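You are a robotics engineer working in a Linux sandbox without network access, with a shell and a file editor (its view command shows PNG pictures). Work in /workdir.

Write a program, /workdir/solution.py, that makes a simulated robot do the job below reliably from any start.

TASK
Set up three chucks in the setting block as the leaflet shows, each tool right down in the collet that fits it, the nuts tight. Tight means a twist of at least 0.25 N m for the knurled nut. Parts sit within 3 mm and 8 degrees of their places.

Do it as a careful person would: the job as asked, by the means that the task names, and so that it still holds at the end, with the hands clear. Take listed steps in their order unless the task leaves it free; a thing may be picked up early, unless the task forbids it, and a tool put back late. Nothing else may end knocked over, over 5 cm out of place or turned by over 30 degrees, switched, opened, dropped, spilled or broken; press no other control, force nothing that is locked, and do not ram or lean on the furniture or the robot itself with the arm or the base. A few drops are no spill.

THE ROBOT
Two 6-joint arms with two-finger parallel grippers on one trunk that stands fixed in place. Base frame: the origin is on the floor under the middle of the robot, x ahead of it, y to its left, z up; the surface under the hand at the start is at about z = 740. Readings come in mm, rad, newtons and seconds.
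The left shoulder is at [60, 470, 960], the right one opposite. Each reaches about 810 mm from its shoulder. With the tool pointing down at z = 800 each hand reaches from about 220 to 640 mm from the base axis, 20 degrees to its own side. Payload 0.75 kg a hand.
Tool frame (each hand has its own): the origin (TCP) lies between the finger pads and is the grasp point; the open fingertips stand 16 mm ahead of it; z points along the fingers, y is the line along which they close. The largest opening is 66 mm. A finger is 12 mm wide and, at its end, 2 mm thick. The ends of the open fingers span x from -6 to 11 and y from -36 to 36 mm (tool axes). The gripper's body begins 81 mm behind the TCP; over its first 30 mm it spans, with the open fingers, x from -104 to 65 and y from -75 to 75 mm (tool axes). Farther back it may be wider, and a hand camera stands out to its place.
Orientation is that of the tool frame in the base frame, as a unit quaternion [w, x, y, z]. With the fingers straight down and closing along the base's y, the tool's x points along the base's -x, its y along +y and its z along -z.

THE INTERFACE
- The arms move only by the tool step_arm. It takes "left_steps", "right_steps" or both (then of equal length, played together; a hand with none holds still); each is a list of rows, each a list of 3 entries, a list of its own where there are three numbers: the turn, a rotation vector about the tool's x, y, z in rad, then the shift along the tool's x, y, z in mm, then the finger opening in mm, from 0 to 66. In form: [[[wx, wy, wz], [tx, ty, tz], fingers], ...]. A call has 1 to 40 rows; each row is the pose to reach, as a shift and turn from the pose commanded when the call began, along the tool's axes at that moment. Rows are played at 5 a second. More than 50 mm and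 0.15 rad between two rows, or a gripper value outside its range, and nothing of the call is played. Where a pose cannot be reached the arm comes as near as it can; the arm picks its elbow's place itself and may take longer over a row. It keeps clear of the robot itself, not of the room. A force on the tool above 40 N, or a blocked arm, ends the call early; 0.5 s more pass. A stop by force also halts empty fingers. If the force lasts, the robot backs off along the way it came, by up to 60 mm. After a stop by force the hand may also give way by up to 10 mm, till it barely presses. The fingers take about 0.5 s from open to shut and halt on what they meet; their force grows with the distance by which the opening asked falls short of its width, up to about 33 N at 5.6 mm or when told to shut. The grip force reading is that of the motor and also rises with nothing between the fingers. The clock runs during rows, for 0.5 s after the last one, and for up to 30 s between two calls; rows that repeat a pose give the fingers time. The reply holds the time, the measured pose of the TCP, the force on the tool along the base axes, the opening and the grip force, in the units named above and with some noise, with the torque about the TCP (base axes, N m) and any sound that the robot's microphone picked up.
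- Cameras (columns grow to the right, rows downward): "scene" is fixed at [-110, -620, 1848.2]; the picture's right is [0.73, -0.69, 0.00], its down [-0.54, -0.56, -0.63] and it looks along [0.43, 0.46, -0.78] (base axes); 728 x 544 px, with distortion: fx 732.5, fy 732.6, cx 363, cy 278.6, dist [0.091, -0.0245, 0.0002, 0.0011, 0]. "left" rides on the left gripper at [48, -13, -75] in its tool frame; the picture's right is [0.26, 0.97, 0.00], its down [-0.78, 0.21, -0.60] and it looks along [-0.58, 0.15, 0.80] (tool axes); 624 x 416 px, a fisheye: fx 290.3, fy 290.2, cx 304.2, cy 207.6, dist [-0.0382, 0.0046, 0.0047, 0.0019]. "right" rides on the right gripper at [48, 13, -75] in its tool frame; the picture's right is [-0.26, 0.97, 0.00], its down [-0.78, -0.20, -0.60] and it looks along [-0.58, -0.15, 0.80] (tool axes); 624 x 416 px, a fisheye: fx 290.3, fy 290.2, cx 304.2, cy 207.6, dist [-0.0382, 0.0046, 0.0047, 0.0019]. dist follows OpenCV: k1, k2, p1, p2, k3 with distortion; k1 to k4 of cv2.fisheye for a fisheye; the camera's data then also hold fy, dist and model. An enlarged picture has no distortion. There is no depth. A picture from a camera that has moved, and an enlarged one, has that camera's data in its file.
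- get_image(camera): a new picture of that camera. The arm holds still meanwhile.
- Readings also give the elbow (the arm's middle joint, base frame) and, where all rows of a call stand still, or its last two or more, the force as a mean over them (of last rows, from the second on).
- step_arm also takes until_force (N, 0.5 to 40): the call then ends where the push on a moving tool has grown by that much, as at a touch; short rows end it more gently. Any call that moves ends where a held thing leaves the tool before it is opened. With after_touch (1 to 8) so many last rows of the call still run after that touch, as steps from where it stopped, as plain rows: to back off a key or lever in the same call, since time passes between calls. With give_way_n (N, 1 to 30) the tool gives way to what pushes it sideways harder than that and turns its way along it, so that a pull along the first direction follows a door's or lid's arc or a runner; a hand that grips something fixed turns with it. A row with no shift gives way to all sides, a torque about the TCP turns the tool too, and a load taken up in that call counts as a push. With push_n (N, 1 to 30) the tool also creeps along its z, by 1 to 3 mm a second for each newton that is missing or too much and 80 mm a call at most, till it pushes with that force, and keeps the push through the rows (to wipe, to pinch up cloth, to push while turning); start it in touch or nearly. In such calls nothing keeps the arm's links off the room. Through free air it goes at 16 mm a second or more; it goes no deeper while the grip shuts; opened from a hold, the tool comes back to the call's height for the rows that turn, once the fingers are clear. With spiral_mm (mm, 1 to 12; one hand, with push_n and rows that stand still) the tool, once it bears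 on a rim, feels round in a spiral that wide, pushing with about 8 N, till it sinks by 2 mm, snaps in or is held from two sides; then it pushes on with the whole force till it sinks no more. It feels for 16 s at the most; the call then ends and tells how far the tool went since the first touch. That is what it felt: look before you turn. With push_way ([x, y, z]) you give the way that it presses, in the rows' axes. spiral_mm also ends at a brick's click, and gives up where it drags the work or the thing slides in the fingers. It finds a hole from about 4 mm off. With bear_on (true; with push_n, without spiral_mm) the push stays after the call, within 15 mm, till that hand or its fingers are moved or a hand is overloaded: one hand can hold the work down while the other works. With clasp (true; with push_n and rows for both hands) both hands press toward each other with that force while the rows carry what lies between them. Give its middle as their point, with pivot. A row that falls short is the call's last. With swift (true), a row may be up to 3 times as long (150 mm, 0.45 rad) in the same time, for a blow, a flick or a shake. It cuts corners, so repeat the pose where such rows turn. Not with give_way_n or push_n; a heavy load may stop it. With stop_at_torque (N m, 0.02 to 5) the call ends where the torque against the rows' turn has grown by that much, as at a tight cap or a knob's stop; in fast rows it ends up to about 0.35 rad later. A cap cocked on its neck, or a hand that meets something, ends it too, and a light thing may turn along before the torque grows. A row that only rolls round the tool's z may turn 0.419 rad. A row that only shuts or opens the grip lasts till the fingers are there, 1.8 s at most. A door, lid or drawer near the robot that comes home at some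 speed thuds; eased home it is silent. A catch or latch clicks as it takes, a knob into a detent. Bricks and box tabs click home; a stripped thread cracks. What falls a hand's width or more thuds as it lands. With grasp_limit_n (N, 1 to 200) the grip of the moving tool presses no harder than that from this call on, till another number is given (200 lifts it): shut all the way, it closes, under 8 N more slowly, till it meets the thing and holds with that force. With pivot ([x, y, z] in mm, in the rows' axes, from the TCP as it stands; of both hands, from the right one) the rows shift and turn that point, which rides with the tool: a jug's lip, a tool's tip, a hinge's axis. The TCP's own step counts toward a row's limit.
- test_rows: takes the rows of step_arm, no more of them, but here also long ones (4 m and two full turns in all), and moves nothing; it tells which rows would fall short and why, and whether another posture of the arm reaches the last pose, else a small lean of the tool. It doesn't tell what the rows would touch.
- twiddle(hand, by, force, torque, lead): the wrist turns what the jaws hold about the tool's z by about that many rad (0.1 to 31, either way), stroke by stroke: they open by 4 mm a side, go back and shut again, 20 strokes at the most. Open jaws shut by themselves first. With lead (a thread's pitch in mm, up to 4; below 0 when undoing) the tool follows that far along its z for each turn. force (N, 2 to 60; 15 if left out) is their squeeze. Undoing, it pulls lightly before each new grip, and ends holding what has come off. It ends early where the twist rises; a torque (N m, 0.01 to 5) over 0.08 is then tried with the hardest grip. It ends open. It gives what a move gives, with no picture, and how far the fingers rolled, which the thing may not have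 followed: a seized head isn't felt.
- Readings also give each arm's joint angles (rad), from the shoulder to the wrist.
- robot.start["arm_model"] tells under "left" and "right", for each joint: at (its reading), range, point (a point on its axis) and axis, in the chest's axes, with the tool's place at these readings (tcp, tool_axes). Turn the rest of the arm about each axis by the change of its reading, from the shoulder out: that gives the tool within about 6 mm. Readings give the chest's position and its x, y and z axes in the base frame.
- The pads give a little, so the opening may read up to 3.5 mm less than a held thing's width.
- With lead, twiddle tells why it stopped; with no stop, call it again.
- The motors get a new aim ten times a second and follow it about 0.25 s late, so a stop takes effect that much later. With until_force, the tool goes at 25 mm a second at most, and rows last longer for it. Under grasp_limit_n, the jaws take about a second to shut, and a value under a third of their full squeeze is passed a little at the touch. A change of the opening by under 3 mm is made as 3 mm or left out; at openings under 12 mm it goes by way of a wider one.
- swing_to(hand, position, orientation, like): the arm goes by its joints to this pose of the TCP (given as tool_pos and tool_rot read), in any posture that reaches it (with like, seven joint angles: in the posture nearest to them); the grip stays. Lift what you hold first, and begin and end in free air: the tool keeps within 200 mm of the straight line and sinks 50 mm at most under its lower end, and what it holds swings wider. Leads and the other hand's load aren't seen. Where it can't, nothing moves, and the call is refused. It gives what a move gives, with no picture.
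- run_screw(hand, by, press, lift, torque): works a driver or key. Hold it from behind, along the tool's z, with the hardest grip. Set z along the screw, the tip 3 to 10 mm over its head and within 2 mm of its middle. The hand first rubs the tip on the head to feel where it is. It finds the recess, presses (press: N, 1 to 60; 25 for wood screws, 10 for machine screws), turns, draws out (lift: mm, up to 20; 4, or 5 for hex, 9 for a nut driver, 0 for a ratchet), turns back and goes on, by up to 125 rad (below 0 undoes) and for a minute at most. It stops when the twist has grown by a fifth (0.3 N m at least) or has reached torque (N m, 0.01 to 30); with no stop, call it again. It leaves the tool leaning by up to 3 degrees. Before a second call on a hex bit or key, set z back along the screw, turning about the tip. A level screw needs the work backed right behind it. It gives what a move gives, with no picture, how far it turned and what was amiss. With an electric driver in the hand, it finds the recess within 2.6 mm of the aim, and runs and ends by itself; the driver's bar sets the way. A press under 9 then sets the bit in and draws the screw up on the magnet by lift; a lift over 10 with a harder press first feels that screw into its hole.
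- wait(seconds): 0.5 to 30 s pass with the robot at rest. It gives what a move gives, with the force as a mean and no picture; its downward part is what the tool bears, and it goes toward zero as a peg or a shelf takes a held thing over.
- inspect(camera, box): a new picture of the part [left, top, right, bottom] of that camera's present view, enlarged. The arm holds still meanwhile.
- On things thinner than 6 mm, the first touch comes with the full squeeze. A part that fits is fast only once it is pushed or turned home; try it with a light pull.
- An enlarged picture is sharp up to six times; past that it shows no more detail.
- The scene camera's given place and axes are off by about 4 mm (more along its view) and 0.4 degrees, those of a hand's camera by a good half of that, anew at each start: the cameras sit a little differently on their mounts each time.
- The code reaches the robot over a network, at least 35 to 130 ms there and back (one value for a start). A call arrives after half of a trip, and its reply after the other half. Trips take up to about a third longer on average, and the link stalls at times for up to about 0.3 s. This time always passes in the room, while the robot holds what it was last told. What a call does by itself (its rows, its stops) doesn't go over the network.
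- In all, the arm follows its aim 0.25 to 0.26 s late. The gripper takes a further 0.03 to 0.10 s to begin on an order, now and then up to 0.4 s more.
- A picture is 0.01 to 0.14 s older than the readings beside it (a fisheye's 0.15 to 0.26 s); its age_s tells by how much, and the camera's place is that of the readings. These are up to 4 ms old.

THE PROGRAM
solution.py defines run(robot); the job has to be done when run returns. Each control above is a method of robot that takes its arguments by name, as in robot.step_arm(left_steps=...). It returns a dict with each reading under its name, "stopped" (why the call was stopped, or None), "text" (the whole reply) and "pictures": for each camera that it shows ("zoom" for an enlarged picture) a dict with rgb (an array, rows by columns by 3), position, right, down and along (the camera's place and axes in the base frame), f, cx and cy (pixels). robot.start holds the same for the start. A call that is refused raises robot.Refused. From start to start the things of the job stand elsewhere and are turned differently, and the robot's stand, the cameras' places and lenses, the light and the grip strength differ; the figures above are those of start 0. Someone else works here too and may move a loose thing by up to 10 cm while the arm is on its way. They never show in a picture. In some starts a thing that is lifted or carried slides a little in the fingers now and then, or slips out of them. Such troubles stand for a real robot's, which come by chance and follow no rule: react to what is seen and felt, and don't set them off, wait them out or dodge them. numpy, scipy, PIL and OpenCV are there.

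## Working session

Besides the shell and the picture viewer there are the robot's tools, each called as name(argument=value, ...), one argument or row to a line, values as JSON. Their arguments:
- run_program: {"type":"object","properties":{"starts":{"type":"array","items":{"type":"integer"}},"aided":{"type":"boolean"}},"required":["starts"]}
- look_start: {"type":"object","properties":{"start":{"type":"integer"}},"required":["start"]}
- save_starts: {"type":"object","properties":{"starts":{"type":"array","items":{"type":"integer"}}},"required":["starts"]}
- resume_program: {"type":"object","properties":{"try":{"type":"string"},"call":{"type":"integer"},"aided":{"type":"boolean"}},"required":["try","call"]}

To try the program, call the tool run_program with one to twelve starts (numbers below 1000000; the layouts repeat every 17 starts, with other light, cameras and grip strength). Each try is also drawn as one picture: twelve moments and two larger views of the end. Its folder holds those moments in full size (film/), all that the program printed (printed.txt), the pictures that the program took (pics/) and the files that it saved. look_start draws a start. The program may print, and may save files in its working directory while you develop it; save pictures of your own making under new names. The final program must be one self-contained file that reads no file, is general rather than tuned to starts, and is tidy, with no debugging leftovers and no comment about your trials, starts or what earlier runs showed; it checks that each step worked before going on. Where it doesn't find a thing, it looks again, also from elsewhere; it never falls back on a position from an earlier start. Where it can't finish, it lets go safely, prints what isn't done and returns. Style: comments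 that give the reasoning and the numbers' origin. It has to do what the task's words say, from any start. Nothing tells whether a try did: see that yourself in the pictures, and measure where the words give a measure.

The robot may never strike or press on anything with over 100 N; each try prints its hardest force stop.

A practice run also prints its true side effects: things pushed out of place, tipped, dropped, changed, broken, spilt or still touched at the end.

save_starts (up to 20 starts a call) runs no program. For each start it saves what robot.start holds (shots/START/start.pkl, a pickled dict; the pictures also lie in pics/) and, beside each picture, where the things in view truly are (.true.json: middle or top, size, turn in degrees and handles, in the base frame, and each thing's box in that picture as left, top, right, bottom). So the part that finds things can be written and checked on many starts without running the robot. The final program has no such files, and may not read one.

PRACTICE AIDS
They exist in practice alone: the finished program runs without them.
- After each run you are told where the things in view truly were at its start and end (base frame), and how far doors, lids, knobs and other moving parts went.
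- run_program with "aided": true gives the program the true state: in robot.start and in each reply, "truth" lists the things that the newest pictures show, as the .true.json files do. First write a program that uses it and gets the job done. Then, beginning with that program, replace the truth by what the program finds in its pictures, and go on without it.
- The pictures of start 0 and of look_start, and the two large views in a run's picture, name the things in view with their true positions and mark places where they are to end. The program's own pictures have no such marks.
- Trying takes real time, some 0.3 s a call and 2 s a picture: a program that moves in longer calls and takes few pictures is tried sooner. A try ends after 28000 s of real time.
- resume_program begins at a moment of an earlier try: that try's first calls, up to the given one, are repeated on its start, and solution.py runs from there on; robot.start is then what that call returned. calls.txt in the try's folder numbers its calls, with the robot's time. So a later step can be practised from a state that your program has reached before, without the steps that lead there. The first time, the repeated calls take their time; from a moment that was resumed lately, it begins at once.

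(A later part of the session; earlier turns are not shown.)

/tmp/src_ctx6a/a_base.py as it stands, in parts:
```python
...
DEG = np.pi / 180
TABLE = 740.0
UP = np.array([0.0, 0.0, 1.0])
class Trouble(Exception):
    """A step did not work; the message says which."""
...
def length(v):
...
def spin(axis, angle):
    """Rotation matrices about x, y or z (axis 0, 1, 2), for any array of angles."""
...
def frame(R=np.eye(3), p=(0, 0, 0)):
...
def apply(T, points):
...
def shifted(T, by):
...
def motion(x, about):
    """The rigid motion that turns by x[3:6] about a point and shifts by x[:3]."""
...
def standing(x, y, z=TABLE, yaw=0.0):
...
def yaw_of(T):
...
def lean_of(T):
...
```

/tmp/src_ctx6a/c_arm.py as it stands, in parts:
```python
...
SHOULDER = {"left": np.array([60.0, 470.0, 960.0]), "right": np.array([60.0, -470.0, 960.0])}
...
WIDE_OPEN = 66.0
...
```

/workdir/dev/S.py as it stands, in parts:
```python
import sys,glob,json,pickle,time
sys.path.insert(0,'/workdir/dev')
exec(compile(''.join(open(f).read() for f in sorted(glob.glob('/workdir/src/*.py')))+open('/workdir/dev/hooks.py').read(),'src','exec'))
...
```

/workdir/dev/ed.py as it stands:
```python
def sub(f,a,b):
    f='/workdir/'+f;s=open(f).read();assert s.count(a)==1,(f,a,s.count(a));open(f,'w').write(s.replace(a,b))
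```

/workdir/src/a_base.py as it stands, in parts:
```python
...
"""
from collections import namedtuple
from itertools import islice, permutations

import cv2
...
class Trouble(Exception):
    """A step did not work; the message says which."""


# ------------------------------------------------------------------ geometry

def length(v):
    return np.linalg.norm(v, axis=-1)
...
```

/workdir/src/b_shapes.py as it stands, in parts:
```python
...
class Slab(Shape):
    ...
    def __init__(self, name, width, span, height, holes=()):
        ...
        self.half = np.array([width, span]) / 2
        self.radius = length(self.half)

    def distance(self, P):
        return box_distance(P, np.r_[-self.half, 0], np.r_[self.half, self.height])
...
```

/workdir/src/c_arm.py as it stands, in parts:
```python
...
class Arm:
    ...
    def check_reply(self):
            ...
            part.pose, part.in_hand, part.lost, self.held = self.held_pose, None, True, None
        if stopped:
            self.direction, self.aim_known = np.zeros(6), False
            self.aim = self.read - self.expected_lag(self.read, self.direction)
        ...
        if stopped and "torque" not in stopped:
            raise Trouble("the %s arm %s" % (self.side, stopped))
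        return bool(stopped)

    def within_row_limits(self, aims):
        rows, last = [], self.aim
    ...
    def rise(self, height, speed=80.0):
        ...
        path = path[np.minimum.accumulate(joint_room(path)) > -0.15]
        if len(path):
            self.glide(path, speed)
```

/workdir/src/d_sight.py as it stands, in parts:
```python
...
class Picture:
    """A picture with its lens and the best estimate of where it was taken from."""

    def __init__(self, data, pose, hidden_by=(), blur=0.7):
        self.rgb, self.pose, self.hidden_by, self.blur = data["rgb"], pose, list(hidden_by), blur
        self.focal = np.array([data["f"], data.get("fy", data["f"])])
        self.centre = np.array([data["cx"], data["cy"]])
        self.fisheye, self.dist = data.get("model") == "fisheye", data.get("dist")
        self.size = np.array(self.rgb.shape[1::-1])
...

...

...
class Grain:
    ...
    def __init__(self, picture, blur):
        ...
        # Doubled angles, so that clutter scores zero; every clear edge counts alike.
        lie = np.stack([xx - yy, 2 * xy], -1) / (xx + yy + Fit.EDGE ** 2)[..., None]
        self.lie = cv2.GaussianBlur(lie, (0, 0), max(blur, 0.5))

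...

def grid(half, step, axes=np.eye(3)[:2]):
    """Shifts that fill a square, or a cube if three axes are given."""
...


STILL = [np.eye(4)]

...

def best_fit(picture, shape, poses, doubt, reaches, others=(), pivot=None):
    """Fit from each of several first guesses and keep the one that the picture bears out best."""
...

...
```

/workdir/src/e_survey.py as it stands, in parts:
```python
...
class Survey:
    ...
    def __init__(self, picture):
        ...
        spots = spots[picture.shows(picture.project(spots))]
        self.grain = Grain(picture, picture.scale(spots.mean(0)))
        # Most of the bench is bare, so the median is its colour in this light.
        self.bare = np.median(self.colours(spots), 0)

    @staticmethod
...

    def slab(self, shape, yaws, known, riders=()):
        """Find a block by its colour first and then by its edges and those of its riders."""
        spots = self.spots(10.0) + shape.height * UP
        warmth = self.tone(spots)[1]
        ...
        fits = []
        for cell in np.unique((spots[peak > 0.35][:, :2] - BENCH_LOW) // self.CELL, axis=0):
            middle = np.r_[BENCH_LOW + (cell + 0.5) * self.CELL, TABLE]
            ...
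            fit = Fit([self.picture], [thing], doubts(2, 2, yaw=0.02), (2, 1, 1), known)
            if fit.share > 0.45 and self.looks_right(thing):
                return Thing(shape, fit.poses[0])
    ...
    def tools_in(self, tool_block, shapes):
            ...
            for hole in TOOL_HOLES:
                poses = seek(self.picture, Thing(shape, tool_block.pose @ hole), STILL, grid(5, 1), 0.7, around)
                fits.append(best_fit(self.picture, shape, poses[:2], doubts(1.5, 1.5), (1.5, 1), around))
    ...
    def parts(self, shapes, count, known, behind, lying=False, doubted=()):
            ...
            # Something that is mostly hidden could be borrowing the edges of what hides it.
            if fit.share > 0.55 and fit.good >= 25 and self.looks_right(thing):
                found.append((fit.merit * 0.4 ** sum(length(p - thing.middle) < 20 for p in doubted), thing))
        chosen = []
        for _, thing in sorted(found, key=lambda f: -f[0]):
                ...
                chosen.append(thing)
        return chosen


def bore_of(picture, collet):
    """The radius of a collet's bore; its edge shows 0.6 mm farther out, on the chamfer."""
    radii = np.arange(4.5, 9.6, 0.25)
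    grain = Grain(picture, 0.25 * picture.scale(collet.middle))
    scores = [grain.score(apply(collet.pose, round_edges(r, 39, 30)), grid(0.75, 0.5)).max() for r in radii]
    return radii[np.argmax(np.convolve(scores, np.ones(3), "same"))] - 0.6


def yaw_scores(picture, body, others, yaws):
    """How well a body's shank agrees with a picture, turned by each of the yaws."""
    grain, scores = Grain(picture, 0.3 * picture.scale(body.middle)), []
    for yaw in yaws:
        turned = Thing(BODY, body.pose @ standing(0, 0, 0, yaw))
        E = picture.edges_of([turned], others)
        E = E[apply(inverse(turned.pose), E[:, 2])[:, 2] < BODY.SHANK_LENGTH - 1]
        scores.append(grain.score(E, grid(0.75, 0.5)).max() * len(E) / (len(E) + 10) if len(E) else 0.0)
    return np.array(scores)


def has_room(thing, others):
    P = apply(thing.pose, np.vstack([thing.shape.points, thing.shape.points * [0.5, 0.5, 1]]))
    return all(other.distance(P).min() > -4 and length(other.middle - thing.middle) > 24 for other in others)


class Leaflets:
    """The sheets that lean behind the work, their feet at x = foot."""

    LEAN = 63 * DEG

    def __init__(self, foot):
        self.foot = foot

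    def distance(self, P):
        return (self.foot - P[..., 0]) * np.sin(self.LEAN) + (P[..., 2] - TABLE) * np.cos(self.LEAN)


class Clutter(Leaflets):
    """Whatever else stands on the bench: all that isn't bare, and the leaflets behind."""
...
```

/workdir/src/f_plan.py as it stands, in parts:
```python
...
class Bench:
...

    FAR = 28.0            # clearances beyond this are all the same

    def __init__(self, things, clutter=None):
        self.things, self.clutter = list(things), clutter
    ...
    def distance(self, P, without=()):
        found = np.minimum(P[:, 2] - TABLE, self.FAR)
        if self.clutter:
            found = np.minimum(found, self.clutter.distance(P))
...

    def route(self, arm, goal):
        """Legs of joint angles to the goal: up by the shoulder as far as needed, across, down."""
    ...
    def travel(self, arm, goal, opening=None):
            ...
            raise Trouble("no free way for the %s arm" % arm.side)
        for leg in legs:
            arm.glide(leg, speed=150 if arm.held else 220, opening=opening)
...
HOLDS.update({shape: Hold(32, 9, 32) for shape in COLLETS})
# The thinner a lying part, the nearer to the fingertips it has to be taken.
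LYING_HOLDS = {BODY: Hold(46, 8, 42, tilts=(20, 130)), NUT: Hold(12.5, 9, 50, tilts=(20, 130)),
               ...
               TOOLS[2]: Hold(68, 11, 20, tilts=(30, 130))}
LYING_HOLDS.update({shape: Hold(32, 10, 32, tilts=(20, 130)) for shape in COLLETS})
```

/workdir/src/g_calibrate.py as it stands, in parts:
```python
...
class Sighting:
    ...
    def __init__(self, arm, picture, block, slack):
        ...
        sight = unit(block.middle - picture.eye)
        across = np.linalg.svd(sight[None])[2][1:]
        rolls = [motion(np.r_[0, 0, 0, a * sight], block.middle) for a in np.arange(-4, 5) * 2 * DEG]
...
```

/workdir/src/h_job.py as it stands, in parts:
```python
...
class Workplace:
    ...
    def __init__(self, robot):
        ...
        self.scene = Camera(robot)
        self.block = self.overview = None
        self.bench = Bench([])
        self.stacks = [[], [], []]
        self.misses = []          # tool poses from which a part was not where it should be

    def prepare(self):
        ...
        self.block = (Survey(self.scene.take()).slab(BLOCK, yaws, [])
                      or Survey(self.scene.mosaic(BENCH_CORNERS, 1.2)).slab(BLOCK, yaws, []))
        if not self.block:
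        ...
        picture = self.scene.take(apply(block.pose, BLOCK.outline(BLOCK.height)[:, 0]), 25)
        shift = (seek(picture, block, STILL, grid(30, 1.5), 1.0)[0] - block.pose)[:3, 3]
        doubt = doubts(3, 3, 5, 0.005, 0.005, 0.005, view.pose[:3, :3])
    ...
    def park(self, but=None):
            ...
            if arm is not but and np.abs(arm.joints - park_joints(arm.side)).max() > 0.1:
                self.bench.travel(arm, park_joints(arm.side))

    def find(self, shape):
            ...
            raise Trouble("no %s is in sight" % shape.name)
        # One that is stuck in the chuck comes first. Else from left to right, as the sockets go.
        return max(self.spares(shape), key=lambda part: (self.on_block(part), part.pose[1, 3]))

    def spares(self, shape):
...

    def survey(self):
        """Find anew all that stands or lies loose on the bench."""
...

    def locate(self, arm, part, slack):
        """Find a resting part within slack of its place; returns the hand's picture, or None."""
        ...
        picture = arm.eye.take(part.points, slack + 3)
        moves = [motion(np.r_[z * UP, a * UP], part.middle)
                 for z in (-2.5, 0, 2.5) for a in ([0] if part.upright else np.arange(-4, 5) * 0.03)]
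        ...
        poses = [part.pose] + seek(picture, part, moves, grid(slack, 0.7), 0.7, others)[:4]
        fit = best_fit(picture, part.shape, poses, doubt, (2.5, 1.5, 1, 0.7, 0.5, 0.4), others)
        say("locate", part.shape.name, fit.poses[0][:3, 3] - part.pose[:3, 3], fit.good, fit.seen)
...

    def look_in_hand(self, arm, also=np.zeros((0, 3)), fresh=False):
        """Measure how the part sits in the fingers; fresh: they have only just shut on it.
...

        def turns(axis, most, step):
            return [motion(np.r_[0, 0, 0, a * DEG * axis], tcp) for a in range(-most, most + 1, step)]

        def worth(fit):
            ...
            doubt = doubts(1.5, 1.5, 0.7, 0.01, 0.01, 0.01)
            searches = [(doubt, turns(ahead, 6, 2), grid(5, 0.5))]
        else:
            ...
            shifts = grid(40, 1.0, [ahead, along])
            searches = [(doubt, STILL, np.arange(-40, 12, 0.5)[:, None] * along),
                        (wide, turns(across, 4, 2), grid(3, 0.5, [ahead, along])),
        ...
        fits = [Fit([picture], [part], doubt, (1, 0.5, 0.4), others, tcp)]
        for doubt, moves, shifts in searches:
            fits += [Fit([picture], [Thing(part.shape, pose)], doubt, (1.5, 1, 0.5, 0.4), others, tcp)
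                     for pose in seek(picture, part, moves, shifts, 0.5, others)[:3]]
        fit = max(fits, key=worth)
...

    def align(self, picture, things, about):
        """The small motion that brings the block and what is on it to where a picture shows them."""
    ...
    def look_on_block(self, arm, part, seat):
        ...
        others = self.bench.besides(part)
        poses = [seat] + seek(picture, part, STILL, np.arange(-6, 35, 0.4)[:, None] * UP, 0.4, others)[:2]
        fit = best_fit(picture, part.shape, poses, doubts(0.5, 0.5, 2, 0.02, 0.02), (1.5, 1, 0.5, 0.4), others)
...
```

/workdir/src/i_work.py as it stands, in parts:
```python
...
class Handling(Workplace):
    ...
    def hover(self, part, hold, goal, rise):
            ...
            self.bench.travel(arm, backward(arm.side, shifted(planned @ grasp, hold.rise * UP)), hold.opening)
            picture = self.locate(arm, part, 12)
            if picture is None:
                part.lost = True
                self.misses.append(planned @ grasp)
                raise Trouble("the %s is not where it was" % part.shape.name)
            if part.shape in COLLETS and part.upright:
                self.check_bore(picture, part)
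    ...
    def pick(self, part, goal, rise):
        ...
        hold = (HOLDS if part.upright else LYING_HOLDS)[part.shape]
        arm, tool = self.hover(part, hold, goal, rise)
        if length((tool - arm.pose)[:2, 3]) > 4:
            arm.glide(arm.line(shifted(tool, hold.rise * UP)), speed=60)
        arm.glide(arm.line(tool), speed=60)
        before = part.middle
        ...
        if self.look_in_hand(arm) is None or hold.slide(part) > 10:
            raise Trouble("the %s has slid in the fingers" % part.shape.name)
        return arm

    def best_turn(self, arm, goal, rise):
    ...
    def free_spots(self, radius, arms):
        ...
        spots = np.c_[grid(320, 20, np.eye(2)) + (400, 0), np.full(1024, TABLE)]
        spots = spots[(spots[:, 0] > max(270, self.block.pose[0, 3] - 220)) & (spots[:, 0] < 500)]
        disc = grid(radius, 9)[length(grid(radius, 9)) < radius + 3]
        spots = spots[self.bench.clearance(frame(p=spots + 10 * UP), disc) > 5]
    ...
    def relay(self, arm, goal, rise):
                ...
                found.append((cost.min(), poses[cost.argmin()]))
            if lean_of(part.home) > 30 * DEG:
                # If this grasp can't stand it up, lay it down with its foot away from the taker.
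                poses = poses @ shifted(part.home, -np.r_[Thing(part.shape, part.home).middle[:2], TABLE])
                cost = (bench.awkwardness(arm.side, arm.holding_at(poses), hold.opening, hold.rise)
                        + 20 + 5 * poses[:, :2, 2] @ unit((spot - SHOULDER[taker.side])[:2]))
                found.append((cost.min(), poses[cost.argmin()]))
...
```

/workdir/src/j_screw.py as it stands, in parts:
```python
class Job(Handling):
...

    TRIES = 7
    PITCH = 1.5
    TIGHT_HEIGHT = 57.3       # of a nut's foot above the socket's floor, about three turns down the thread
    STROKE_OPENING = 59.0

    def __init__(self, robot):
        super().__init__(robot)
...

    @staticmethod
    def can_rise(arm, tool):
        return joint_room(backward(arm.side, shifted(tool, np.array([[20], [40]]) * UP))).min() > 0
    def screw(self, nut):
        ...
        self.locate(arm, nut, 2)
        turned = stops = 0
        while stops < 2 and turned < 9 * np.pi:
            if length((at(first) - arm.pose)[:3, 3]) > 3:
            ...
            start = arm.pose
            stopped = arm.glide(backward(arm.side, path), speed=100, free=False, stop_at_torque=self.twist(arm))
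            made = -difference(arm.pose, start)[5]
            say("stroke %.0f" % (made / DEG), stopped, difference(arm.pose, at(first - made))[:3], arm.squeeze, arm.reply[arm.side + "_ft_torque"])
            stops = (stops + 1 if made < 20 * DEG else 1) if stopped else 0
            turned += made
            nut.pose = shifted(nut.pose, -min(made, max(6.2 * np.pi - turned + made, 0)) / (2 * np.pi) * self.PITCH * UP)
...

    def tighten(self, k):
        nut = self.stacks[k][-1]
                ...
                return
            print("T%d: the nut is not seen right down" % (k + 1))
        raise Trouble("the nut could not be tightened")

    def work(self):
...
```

```bash
cd /workdir; rm -rf /tmp/src_ctx7a; cp -r src /tmp/src_ctx7a; cat > /tmp/e4.py <<'EOF'
import sys;sys.path.insert(0,'/workdir/dev')
from ed import sub
def between(f,a,b,new):
    f='/workdir/'+f;s=open(f).read();assert s.count(a)==1,(f,a,s.count(a));i=s.index(a);j=s.index(b,i);open(f,'w').write(s[:i]+new+s[j:])
# ---- base
sub('src/a_base.py','''    """A step did not work; the message says which."""
''','''    """A step did not work; the message says which."""


class Shortfall(Trouble):
    """The arm could not go as far as it was told to."""
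''')
sub('src/a_base.py','from collections import namedtuple\n','from collections import namedtuple\nfrom copy import copy\n')
sub('src/b_shapes.py','''        self.radius = length(self.half)
''','''        self.radius = length(self.half)
        self.points = np.concatenate([self.outline(z)[:, 2] for z in (0, height)])
''')
# ---- arm
sub('src/c_arm.py','''        if stopped:
            self.direction, self.aim_known''','''        # Rows that fall short are not called a stop, but they too leave the aim unknown.
        short = "out of reach" in self.reply["text"]
        if stopped or short:
            self.direction, self.aim_known''')
sub('src/c_arm.py','''            raise Trouble("the %s arm %s" % (self.side, stopped))
''','''            raise Trouble("the %s arm %s" % (self.side, stopped))
        if short:
            raise Shortfall("the %s arm can go no farther" % self.side)
''')
sub('src/c_arm.py','''        if len(path):
            self.glide(path, speed)
''','''        try:
            if len(path):
                self.glide(path, speed)
        except Shortfall:
            pass
''')
# ---- sight
sub('src/d_sight.py','''    """A picture with its lens and the best estimate of where it was taken from."""
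''','''    """A picture with its lens and the best estimate of where it was taken from.

    mask: 1 where things are to be sought in it, else 0.
    """

    mask = 1
''')
sub('src/d_sight.py',"lie = np.stack([xx - yy, 2 * xy], -1) / (xx + yy + Fit.EDGE ** 2)[..., None]","lie = np.stack([xx - yy, 2 * xy], -1) * (picture.mask / (xx + yy + Fit.EDGE ** 2))[..., None]")
between('src/d_sight.py','STILL = [np.eye(4)]','def best_fit','''def seek(picture, shape, poses, shifts, blur, others=()):
    """Each of the poses after the shift that lays the shape best onto the picture; the best first."""
    grain, found = Grain(picture, blur * picture.scale(Thing(shape, poses[0]).middle)), []
    for pose in (np.array(poses)[:, None] @ frame(spin(2, shape.yaws))).reshape(-1, 4, 4):
        E = picture.edges_of([Thing(shape, pose)], others)
        if len(E):
            # Weighed by the edges' length, lest a shape seen end on win by fitting a mere corner.
            ends = picture.project(E[:, [0, -1]])
            scores = grain.score(E, shifts) * np.sqrt(length(ends[:, 0] - ends[:, 1]).sum())
            found.append((scores.max(), shifted(pose, shifts[scores.argmax()])))
    return [pose for _, pose in sorted(found, key=lambda f: -f[0])] or list(poses)


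''')
sub('src/d_sight.py','''def grid(half, step, axes''','''def across(sight):
    """Two axes at right angles to a line of sight."""
    return np.linalg.svd(sight[None])[2][1:]


def grid(half, step, axes''')
# ---- survey
sub('src/e_survey.py','''        self.grain = Grain(picture, picture.scale(spots.mean(0)))
        # Most of the bench is bare, so the median is its colour in this light.
        self.bare = np.median(self.colours(spots), 0)
''','''        self.grain = Grain(picture, picture.scale(spots.mean(0)))
        # The bench's middle is mostly bare, so the median there is its colour in this light.
        self.bare = np.median(self.colours(spots[np.argsort(length(spots - (450, -30, TABLE)))[:600]]), 0)
''')
sub('src/e_survey.py',"seek(self.picture, Thing(shape, tool_block.pose @ hole), STILL, grid(5, 1), 0.7, around)","seek(self.picture, shape, [tool_block.pose @ hole], grid(5, 1), 0.7, around)")
sub('src/e_survey.py','''    def slab(self, shape, yaws, known, riders=()):
        """Find a block by its colour first and then by its edges and those of its riders."""
''','''    def slab(self, shape, yaws, known, riders=(), any_colour=False):
        """Find a block by its colour first and then by its edges and those of its riders."""
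''')
sub('src/e_survey.py',"spots[peak > 0.35][:, :2]","spots[(peak > 0.35) | any_colour][:, :2]")
sub('src/e_survey.py',"if fit.share > 0.45 and self.looks_right(thing):","if fit.share > 0.65 if any_colour else fit.share > 0.45 and self.looks_right(thing):")
sub('src/e_survey.py','''            if fit.share > 0.55 and fit.good >= 25 and self.looks_right(thing):
                found.append((fit.merit * 0.4 ** sum(length(p - thing.middle) < 20 for p in doubted), thing))
''','''            misses = sum(length(place - thing.middle) < 20 for place in doubted)
            if fit.share > 0.55 and fit.good >= 25 and misses < 2 and self.looks_right(thing):
                found.append((fit.merit * 0.4 ** misses, thing))
''')
sub('src/e_survey.py','''        return chosen


def bore_of''','''        return chosen

    def still_shows(self, part, others):
        """Whether a part is where it is thought to be."""
        fit = Fit([self.picture], [part], doubts(2, 2, 1, 0.01, 0.01, 0.02), (2, 1, 1), others)
        return fit.share > 0.6 and self.looks_right(Thing(part.shape, fit.poses[0]))

    def news(self, earlier, explained):
        """The picture, masked to what has changed since an earlier survey and is none of the explained things."""
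        picture = copy(self.picture)
        changed = length(cv2.GaussianBlur(picture.soft - earlier.picture.soft, (0, 0), 1.5)) > 0.07
        # Slivers come from the parked arms, which never stop at quite the same place.
        mask = cv2.dilate(cv2.morphologyEx(np.uint8(changed), cv2.MORPH_OPEN, np.ones((5, 5))), np.ones((9, 9)))
        for thing in explained:
            outline = cv2.convexHull(np.int32(picture.project(thing.points)))
            cv2.fillConvexPoly(mask, outline, 0)
            cv2.polylines(mask, [outline], True, 0, 9)
        picture.mask = mask
        return picture

    def strays(self, shape, news):
        """For each patch of new edges, the poses in which a part could make them, the likeliest first.

        A fallen part may rest on or against anything, so it is tried in every direction.
        How far along the line of sight it lies is left open.
        """
        spots = self.spots(2.0) + 25 * UP
        pixels = news.project(spots)
        edgy = np.float32(length(news.sample(Grain(news, 0.5).lie, pixels)) > 0.35) * news.shows(pixels)
        step = 4 / np.hypot(shape.radius, shape.height / 2)
        turns = np.concatenate([spin(2, np.linspace(0, 2 * np.pi, 1 + int(2 * np.pi * np.sin(lean) / step), False))
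                                @ spin(1, lean) for lean in np.linspace(0, np.pi, int(np.pi / step))])
        for _ in range(4):
            mass = cv2.GaussianBlur(edgy, (0, 0), 8)
            if mass.max() < 0.04:
                return
            spot = spots.reshape(-1, 3)[mass.argmax()]
            edgy *= length(spots - spot) > 40
            poses = frame(turns, spot - turns[:, :, 2] * shape.height / 2)
            poses = seek(news, shape, poses, grid(32, 2, across(spot - news.eye)), 1.3)[:150]
            say("patch", spot, mass.max())
            yield [pose for pose in poses if self.looks_right(Thing(shape, pose))][:40]


def bore_of''')
# ---- plan
sub('src/f_plan.py','''        found = np.minimum(P[:, 2] - TABLE, self.FAR)
''','''        found = np.minimum(np.minimum(P[:, 2] - TABLE, self.FAR), (P[:, [0, 2]] - self.STAND).max(1))
''')
sub('src/f_plan.py','''    FAR = 28.0            # clearances beyond this are all the same
''','''    FAR = 28.0            # clearances beyond this are all the same
    STAND = (186, 830)    # front and top of the beam that carries the arms, as test_rows draws them
''')
between('src/f_plan.py','    def route(self, arm, goal):','        for leg in legs:','''    def route(self, arm, goal, opening=None):
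        """Legs of joint angles to the goal: up by the shoulder as far as needed, across, down."""
        start, held = arm.joints, arm.held
        lifts = np.array([0, 0.04, 0.08, 0.14, 0.22, 0.32, 0.45, 0.6])
        best, roomiest = None, 0.4
        for up, down in sorted(((a, b) for a in lifts for b in lifts), key=sum):
            corners = [start, start - [0, up, 0, 0, 0, 0], goal - [0, down, 0, 0, 0, 0], goal]
            legs = [np.linspace(a, b, 2 + int(np.abs(b - a).max() / 0.02))
                    for a, b in zip(corners, corners[1:]) if np.any(a != b)]
            poses = forward(arm.side, np.concatenate(legs))
            room = self.hand_clearance(poses, opening or arm.gap)
            if held:
                room = np.minimum(room, self.clearance(poses, apply(held.in_hand, held.shape.points)))
            # Near its ends a route may be as tight as they are. On the way the arm trails by up
            # to 12 mm, and a part may also slide down in the fingers.
            way = np.r_[0, np.cumsum(length(np.diff(poses[:, :3, 3], axis=0)))]
            wanted = np.minimum(room[0] + 0.2 * way, room[-1] + 0.2 * (way[-1] - way)) - 1.5
            wanted = np.minimum(wanted, 23 if held else 15)
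            share = 1 + ((room - wanted) / np.maximum(wanted, 5)).min()
            if share >= 1:
                return legs
            if share > roomiest + 0.02:
                best, roomiest = legs, share
        return best

    def travel(self, arm, goal, opening=None):
        if not arm.aim_known:
            arm.swing(arm.joints)
        legs = self.route(arm, goal, opening)
        if legs is None:
            raise Trouble("no free way for the %s arm" % arm.side)
''')
between('src/f_plan.py','# The thinner a lying part','\n\n\n' if 0 else 'LYING_HOLDS.update','''# The thinner a lying part, the nearer to the fingertips it has to be taken. The
# steepest tilts are for one that stands on its head.
LYING_HOLDS = {BODY: Hold(46, 8, 42, tilts=(20, 150)), NUT: Hold(12.5, 9, 50, tilts=(20, 150)),
               TOOLS[0]: Hold(67, 13, 13, tilts=(30, 130)), TOOLS[1]: Hold(67, 13, 14, tilts=(30, 130)),
               TOOLS[2]: Hold(68, 11, 20, tilts=(30, 130))}
''')
sub('src/f_plan.py',"Hold(32, 10, 32, tilts=(20, 130))","Hold(31, 10, 32, tilts=(20, 150))")
# ---- calibrate
between('src/g_calibrate.py','        across = np.linalg.svd','\n    def fit','''        rolled = [motion(np.r_[0, 0, 0, a * DEG * sight], block.middle) @ block.pose for a in range(-8, 9, 2)]
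        self.fit(seek(picture, BLOCK, rolled, grid(slack, 2, across(sight)), 1.2)[:3], (5, 3, 2, 1, 0.6))
''')
# ---- job
sub('src/h_job.py','''        self.block = self.overview = None
''','''        self.block = self.first_survey = None
        self.first_things = []
''')
sub('src/h_job.py','''        self.misses = []          # tool poses from which a part was not where it should be
''','''        self.misses = []          # tool poses at which a part could not be taken
        self.doubted = []         # places where a part was thought to be and was not
''')
sub('src/h_job.py','''                      or Survey(self.scene.mosaic(BENCH_CORNERS, 1.2)).slab(BLOCK, yaws, []))''','''                      or Survey(self.scene.mosaic(BENCH_CORNERS, 1.2)).slab(BLOCK, yaws, [], any_colour=True))''')
sub('src/h_job.py',"seek(picture, block, STILL, grid(30, 1.5), 1.0)","seek(picture, BLOCK, [block.pose], grid(30, 1.5), 1.0)")
sub('src/h_job.py',"self.bench.travel(arm, park_joints(arm.side))","self.bench.travel(arm, park_joints(arm.side), None if arm.held else WIDE_OPEN)")
sub('src/h_job.py','''        # One that is stuck in the chuck comes first. Else from left to right, as the sockets go.
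        return max(self.spares(shape), key=lambda part: (self.on_block(part), part.pose[1, 3]))
''','''        # One that has fallen onto the block is in the way. Else from left to right, as the sockets go.
        return max(self.spares(shape), key=lambda part: (BLOCK.height - 15 < part.middle[2] - TABLE
                                                         and self.block.distance(part.middle) < 45, part.pose[1, 3]))
''') if 0 else None
sub('src/h_job.py','''        # One that is stuck in the chuck comes first. Else from left to right, as the sockets go.
        return max(self.spares(shape), key=lambda part: (self.on_block(part), part.pose[1, 3]))
''','''        # One that is stuck in a chuck or has fallen onto the block is in the way and comes
        # first. Else from left to right, as the sockets go.
        return max(self.spares(shape), key=lambda t: (self.on_block(t) or t.middle[2] > TABLE + 45, t.pose[1, 3]))
''')
between('src/h_job.py','    def survey(self):','    def locate(self','''    def missing(self, shapes, count):
        """Those of some like shapes that are still to be found, and how many."""
        have = [t.shape for t in self.bench.things if t.shape in shapes]
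        return [s for s in shapes if len(shapes) == 1 or s not in have], count - len(have)

    def survey(self):
        """Find anew all that stands or lies loose on the bench."""
        self.park()
        survey, before = Survey(self.scene.mosaic(BENCH_CORNERS, 1.6)), self.bench
        kept = [t for t in before.things if not t.lost
                and (self.on_block(t) or isinstance(t.shape, Lathe) and survey.still_shows(t, before.besides(t)))]
        bench = self.bench = Bench(kept)
        self.add_blocks(survey)
        # A block that is not found again is more likely hidden than gone.
        bench.things += [t for t in before.things if isinstance(t.shape, Slab) and self.missing([t.shape], 1)[1]]
        bench.clutter = Clutter(survey, self.block, bench.things)
        if self.first_survey:
            self.hunt(survey)
        self.add_parts(survey, self.doubted)
        bench.clutter = Clutter(survey, self.block, bench.things)
        self.name_collets([t for t in bench.things if t.shape in COLLETS and t not in kept])
        if not self.first_survey:
            self.first_survey, self.first_things = survey, [copy(t) for t in bench.things]
        say("survey", [(t.shape.name[:8], *np.round(t.middle[:2]).tolist()) + (() if t.upright else ("lying",)) for t in bench.things if t not in kept])

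    def add_blocks(self, survey):
        """Add the wooden blocks, and the tools that stand in theirs, as far as they are missing."""
        things, yaws = self.bench.things, np.arange(0, 180, 3) * DEG
        for shape, riders in ((TOOL_BLOCK, [Thing(TOOLS[1], hole) for hole in TOOL_HOLES]), (CHUCK_BLOCK, [])):
            if self.missing([shape], 1)[1]:
                things += filter(None, [survey.slab(shape, yaws, things, riders)])
        for tool_block in [t for t in things if t.shape is TOOL_BLOCK]:
            things += survey.tools_in(tool_block, self.missing(TOOLS, 3)[0])

    def add_parts(self, survey, doubted=()):
        """Add those missing parts that stand or lie on the bench."""
        things = self.bench.things
        # The leaflet's drawings of the parts must not be taken for parts.
        behind = max(self.bench.clutter.foot - 30, self.block.pose[0, 3] + 105)
        for lying in (False, True):
            for like in LIKE_PARTS:
                shapes, count = self.missing(*like)
                if count > 0:
                    things += survey.parts(shapes, count, things, behind, lying, doubted)

    def hunt(self, survey):
        """Look for missing parts wherever the bench has changed since the first survey."""
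        for like in LIKE_PARTS:
            for _ in range(self.missing(*like)[1]):
                shapes = self.missing(*like)[0]
                moved = [t for t in self.bench.things if all(length(t.middle - f.middle) > 4 for f in self.first_things)]
                patches = survey.strays(shapes[len(shapes) // 2], survey.news(self.first_survey, moved))
                part = next(filter(None, (self.pin_down(shapes, poses) for poses in patches if poses)), None)
                if part is None:
                    break
                self.bench.things.append(part)

    def pin_down(self, shapes, poses):
        """Find with a hand's camera which of the scene camera's guesses is right, and how high it lies."""
        typical, things = shapes[len(shapes) // 2], self.bench.things
        middle = Thing(typical, poses[0]).middle
        # The line of sight, scaled so that it counts heights; they go from the bench to above the block.
        sight = middle - self.scene.view.eye
        sight, bottom = sight / sight[2], TABLE - middle[2]
        poses = [shifted(pose, (bottom + height) * sight) for height in (15, 35, 55, 75) for pose in poses]
        shifts = (np.arange(-10, 10, 1.2)[:, None, None] * sight + grid(3, 2, across(sight))).reshape(-1, 3)
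        ends = middle + (bottom + np.array([[10], [80]])) * sight
        arm = min(self.arms, key=lambda a: length(middle - SHOULDER[a.side]))
        self.park(but=arm)
        for q in view_joints(arm, self.bench, ends.mean(0), 2, (190, 220, 260)):
            self.bench.travel(arm, q, WIDE_OPEN)
            picture = arm.eye.take(ends, 45)
            doubt, reaches = doubts(2, 2, 2, 0.05, 0.05, 0.05), (3, 2, 1.5, 1, 0.6, 0.5)
            fit = best_fit(picture, typical, seek(picture, typical, poses, shifts, 1.0)[:15], doubt, reaches, things)
            fit = max((Fit([picture], [Thing(s, fit.poses[0])], doubt, reaches, things) for s in shapes), key=lambda f: f.good)
            part = Thing(fit.things[0].shape, fit.poses[0])
            say("pinned", part.shape.name, part.middle, lean_of(part.pose) / DEG, fit.good, fit.seen)
            sketch(picture, [fit], "pinned")
            if fit.share > 0.55 and fit.good > 20 and part.points[:, 2].min() > TABLE - 6 and has_room(part, things):
                if lean_of(part.pose) < 6 * DEG and part.pose[2, 3] < TABLE + 5:
                    part.pose = standing(*part.middle[:2], TABLE, yaw_of(part.pose))
                return part
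        return None

    def search(self, shape):
        """Look over the bench with the hands' cameras, which see past what hides it from the scene camera."""
        for arm, ys in zip(self.arms, ((-330, -100), (50, 260))):
            self.park(but=arm)
            for point in [np.array([x, y, TABLE]) for y in ys for x in (350, 560)]:
                for q in view_joints(arm, self.bench, point, 1):
                    self.bench.travel(arm, q, WIDE_OPEN)
                    survey = Survey(arm.eye.take())
                    self.add_blocks(survey)
                    self.add_parts(survey)
                if self.spares(shape):
                    return

    def name_collets(self, collets):
        """Tell newly found collets apart by their bores; a lying one is what is left over."""
        shapes = [s for s in COLLETS if s not in [t.shape for t in self.bench.besides(*collets)]]
        bores = {}
        for collet in [t for t in collets if t.upright and len(shapes) > 1]:
            picture = self.scene.take(collet.middle[None])
            collet.pose = Fit([picture], [collet], doubts(2, 2, 1), (1.5, 1, 0.6), self.bench.besides(collet)).poses[0]
            bores[collet] = bore_of(picture, collet)
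        say("bores", list(bores.values()))
        names = min(permutations(shapes, len(collets)),
                    key=lambda order: sum((bores.get(t, s.bore) - s.bore) ** 2 for t, s in zip(collets, order)))
        for collet, shape in zip(collets, names):
            collet.shape = shape

''')
between('src/h_job.py','        moves = [motion(np.r_[z * UP','        fit = best_fit(picture, part.shape, poses, doubt, (2.5','''        plumb = lean_of(part.pose) < 2 * DEG
        poses = [motion(np.r_[z * UP, a * UP], part.middle) @ part.pose
                 for z in (-2.5, 0, 2.5) for a in ([0] if plumb else np.arange(-4, 5) * 0.03)]
        doubt = doubts(2, 2, 2, 0.006, 0.006) if plumb else doubts(2, 2, 2, 0.03, 0.03, 0.03)
        poses = [part.pose] + seek(picture, part.shape, poses, grid(slack, 0.7), 0.7, others)[:4]
''')
s=open('/workdir/src/h_job.py').read();i=s.index('    def look_in_hand');j=s.index('    def align');b=s[i:j].replace('across','pinch');open('/workdir/src/h_job.py','w').write(s[:i]+b+s[j:])
sub('src/h_job.py','''        def turns(axis, most, step):
            return [motion(np.r_[0, 0, 0, a * DEG * axis], tcp) for a in range(-most, most + 1, step)]
''','''        def turned(axis, most):
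            return [motion(np.r_[0, 0, 0, a * DEG * axis], tcp) @ part.pose for a in range(-most, most + 1, 2)]
''')
sub('src/h_job.py','turns(ahead, 6, 2)','turned(ahead, 6)')
sub('src/h_job.py','turns(pinch, 4, 2)','turned(pinch, 4)')
sub('src/h_job.py','turns(pinch, 32, 2)','turned(pinch, 32)')
sub('src/h_job.py','(doubt, STILL, np','(doubt, [part.pose], np')
sub('src/h_job.py','for doubt, moves, shifts in searches','for doubt, poses, shifts in searches')
sub('src/h_job.py','seek(picture, part, moves, shifts, 0.5, others)','seek(picture, part.shape, poses, shifts, 0.5, others)')
sub('src/h_job.py','seek(picture, part, STILL, np','seek(picture, part.shape, [seat], np')
# ---- work
sub('src/i_work.py','''            picture = self.locate(arm, part, 12)
            if picture is None:
                part.lost = True
                self.misses.append(planned @ grasp)
''','''            picture = self.locate(arm, part, 12)
            if picture is None:
                part.lost = True
                self.misses.append(planned @ grasp)
                self.doubted.append(part.middle)
''')
sub('src/i_work.py','''        arm, tool = self.hover(part, hold, goal, rise)
''','''        arm, tool = self.hover(part, hold, goal, rise)
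        # It counts as a miss until the part is up.
        self.misses.append(tool)
''')
sub('src/i_work.py','''            raise Trouble("the %s has slid in the fingers" % part.shape.name)
        return arm''','''            raise Trouble("the %s has slid in the fingers" % part.shape.name)
        self.misses.pop()
        return arm''')
sub('src/i_work.py','''        spots = spots[(spots[:, 0] > max(270, self.block.pose[0, 3] - 220)) & (spots[:, 0] < 500)]
''','''        # The bench reaches at least as far forward as anything has stood on it.
        front = min(thing.middle[0] for thing in self.first_things)
        spots = spots[(spots[:, 0] > max(270, front + 15)) & (spots[:, 0] < 500)]
''')
between('src/i_work.py','''            if lean_of(part.home) > 30 * DEG:
''','''                cost = (bench.awkwardness''','''            if lean_of(part.home) > 30 * DEG:
                # If this grasp can't stand it up, lay it down, the pads upright, with its foot away from the taker.
                roll = np.arctan2(part.in_hand[1, 0], part.in_hand[1, 1])
                poses = np.concatenate([poses @ part.shape.lying @ frame(spin(2, roll + a)) for a in (0, np.pi)])
''')
# ---- screw
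sub('src/j_screw.py','TRIES = 7','TRIES = 9')
sub('src/j_screw.py','''        turned = stops = 0
        while stops < 2 and turned < 9 * np.pi:''','''        turned, stops, twists = 0.0, 0, []
        while stops < 2 and turned < 9 * np.pi:''')
sub('src/j_screw.py',"stop_at_torque=self.twist(arm))","stop_at_torque=self.TWIST)")
sub('src/j_screw.py','''            stops = (stops + 1 if made < 20 * DEG else 1) if stopped else 0
''','''            # Where the pads slip before the stop comes, the twist that they leave tells it instead.
            twists.append(arm.reply[arm.side + "_ft_torque"][2])
            slipping = len(twists) > 5 and twists[-1] - np.percentile(twists, 30) > self.TWIST - 0.02
            stops = (stops + 1 if made < 30 * DEG else 1) if stopped or slipping else 0
''')
between('src/j_screw.py','    @staticmethod\n    def twist','    def tighten','')
sub('src/j_screw.py','''    STROKE_OPENING = 59.0
''','''    STROKE_OPENING = 59.0
    TWIST = 0.3               # N m: over the 0.25 asked for, under the 0.35 or more at which the pads slip
''')
sub('src/j_screw.py','''            print("T%d: the nut is not seen right down" % (k + 1))
        raise Trouble("the nut could not be tightened")
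''','''            print("T%d: the nut is not seen right down" % (k + 1))
''')
EOF
python3 /tmp/e4.py; python3 dev/build.py; python3 -m pyflakes solution.py 2>/dev/null | head; cat > /tmp/t32.py <<'EOF'
import sys;sys.path.insert(0,'dev')
from tsur import *
import S as SS
SS.say=print
ims=[]
for d,k,shape in (('runs/031_start31',1,BODY),('runs/032_start36',1,BODY),('runs/031_start32',-1,TOOLS[2]),('runs/031_start33',1,BODY),('runs/031_start21',1,COLLETS[1])):
    M=mosaics_of(d)
    if len(M)<2:continue
    s0,s1=Survey(M[0][1]),Survey(M[k][1]);n=M[k][0]
    rec=[r for r,p in pics(d,lambda r:r['cam']=='scene' and r['things']) if int(r['file'].split('/')[-1].split('_')[0])<=n][-1]
    moved=[t for t in rec['T'] if isinstance(t.shape,Lathe) and t.pose[2,3]>745 and t.upright and t.shape not in TOOLS or t.pose[2,3]>780]
    news=s1.news(s0,moved);im=(news.rgb*(.35+.65*news.mask[...,None])).astype(np.uint8);t0=time.time()
    for poses in s1.strays(shape,news):
        print(d,len(poses),[(Thing(shape,p).middle.round().tolist(),round(lean_of(p)/DEG)) for p in poses[:3]],time.time()-t0)
        if poses:draw(news,news.edges_of([Thing(shape,poses[0])]),im=im)
    ims.append(im)
mont(ims,cols=2,scale=.72)
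EOF
python3 /tmp/t32.py
```

```text
patch [ 489. -207.  765.] 0.24388656
runs/031_start31 40 [([507.0, -204.0, 767.0], 37), ([507.0, -204.0, 767.0], 37), ([507.0, -204.0, 767.0], 43)] 6.072703838348389
patch [ 497. -273.  765.] 0.17413446
runs/031_start31 40 [([505.0, -247.0, 739.0], 50), ([506.0, -248.0, 741.0], 143), ([505.0, -249.0, 741.0], 56)] 11.831904411315918
patch [529. -27. 765.] 0.105803445
runs/031_start31 40 [([510.0, -31.0, 762.0], 25), ([510.0, -34.0, 764.0], 31), ([512.0, -34.0, 765.0], 43)] 17.638856410980225
patch [ 531. -105.  765.] 0.07687089
runs/031_start31 40 [([499.0, -120.0, 767.0], 43), ([499.0, -120.0, 767.0], 37), ([499.0, -118.0, 765.0], 31)] 23.57530379295349
patch [549. 249. 765.] 0.7859325
runs/032_start36 40 [([530.0, 261.0, 771.0], 56), ([573.0, 232.0, 755.0], 74), ([532.0, 260.0, 770.0], 56)] 4.387834310531616
patch [573. 309. 765.] 0.633428
runs/032_start36 40 [([552.0, 306.0, 743.0], 56), ([550.0, 307.0, 744.0], 62), ([552.0, 306.0, 743.0], 62)] 8.679141283035278
patch [557. 195. 765.] 0.4051655
runs/032_start36 40 [([561.0, 198.0, 773.0], 68), ([559.0, 199.0, 773.0], 74), ([561.0, 198.0, 773.0], 74)] 13.559167385101318
patch [421. 107. 765.] 0.34190857
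runs/032_start36 12 [([425.0, 94.0, 749.0], 62), ([422.0, 95.0, 748.0], 62), ([423.0, 95.0, 749.0], 62)] 19.14626407623291
patch [ 643. -375.  765.] 0.5709659
runs/031_start32 40 [([645.0, -379.0, 763.0], 79), ([645.0, -379.0, 763.0], 73), ([645.0, -379.0, 763.0], 96)] 3.5162100791931152
patch [293. 389. 765.] 0.53499943
runs/031_start32 40 [([296.0, 376.0, 743.0], 112), ([306.0, 382.0, 757.0], 135), ([296.0, 376.0, 743.0], 152)] 7.0738489627838135
patch [211. 259. 765.] 0.332025
runs/031_start32 40 [([240.0, 265.0, 783.0], 169), ([240.0, 265.0, 783.0], 112), ([239.0, 263.0, 779.0], 135)] 10.5939199924469
patch [485. -97. 765.] 0.23709375
runs/031_start32 0 [] 13.66421103477478
patch [389. 219. 765.] 0.50070864
runs/031_start33 40 [([392.0, 218.0, 765.0], 50), ([393.0, 219.0, 766.0], 56), ([390.0, 219.0, 765.0], 56)] 5.7357141971588135
patch [375. 137. 765.] 0.30600667
runs/031_start33 40 [([380.0, 153.0, 790.0], 0), ([377.0, 153.0, 789.0], 6), ([381.0, 152.0, 789.0], 6)] 11.70970606803894
patch [447. 195. 765.] 0.29849246
runs/031_start33 40 [([433.0, 201.0, 768.0], 43), ([430.0, 201.0, 767.0], 43), ([432.0, 200.0, 767.0], 37)] 17.394338130950928
patch [211. 389. 765.] 0.17205992
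runs/031_start33 0 [] 22.022422313690186
patch [343.  47. 765.] 0.45241642
runs/031_start21 40 [([343.0, 54.0, 770.0], 28), ([344.0, 53.0, 769.0], 142), ([342.0, 44.0, 762.0], 171)] 1.8078393936157227
patch [391. 135. 765.] 0.21353596
runs/031_start21 8 [([399.0, 126.0, 759.0], 47), ([391.0, 120.0, 752.0], 38), ([394.0, 120.0, 752.0], 38)] 3.625518560409546
patch [449. -15. 765.] 0.088062815
runs/031_start21 40 [([454.0, -14.0, 767.0], 123), ([456.0, -17.0, 765.0], 161), ([456.0, -15.0, 767.0], 161)] 5.276412487030029
patch [511. -93. 765.] 0.08411907
runs/031_start21 40 [([506.0, -82.0, 769.0], 28), ([506.0, -82.0, 769.0], 142), ([502.0, -89.0, 764.0], 19)] 7.1472086906433105
```

```bash
cd /workdir; ls; wc -l src/*.py; cat dev/build.py
```

```text
dev
pics
runs
shots
solution.py
src
start0
   107 src/a_base.py
   299 src/b_shapes.py
   294 src/c_arm.py
   309 src/d_sight.py
   249 src/e_survey.py
   132 src/f_plan.py
    86 src/g_calibrate.py
   294 src/h_job.py
   253 src/i_work.py
   166 src/j_screw.py
  2189 total
import sys,glob,base64,zlib
def build(extra=None,cp=None,out='/workdir/solution.py',dev=True):
    s=''.join(open(f).read() for f in sorted(glob.glob('/workdir/src/*.py')))
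    if dev:s+='\n\n'+open('/workdir/dev/hooks.py').read()
    if cp:s+='\nCP=zlib.decompress(base64.b64decode(%r))\n'%base64.b64encode(zlib.compress(open(cp,'rb').read()))
    elif dev:s+='\nCP=None\n'
    for e in extra or ():s+='\n\n'+open(e).read()
    open(out,'w').write(s.rstrip()+'\n');compile(s,'solution.py','exec')
if __name__=='__main__':
    a=sys.argv[1:]
    if a and a[0]=='final':build(dev=False)
    else:build([x for x in a if x.endswith('.py')],([x for x in a if x.endswith('.pkl')]+[None])[0])
```

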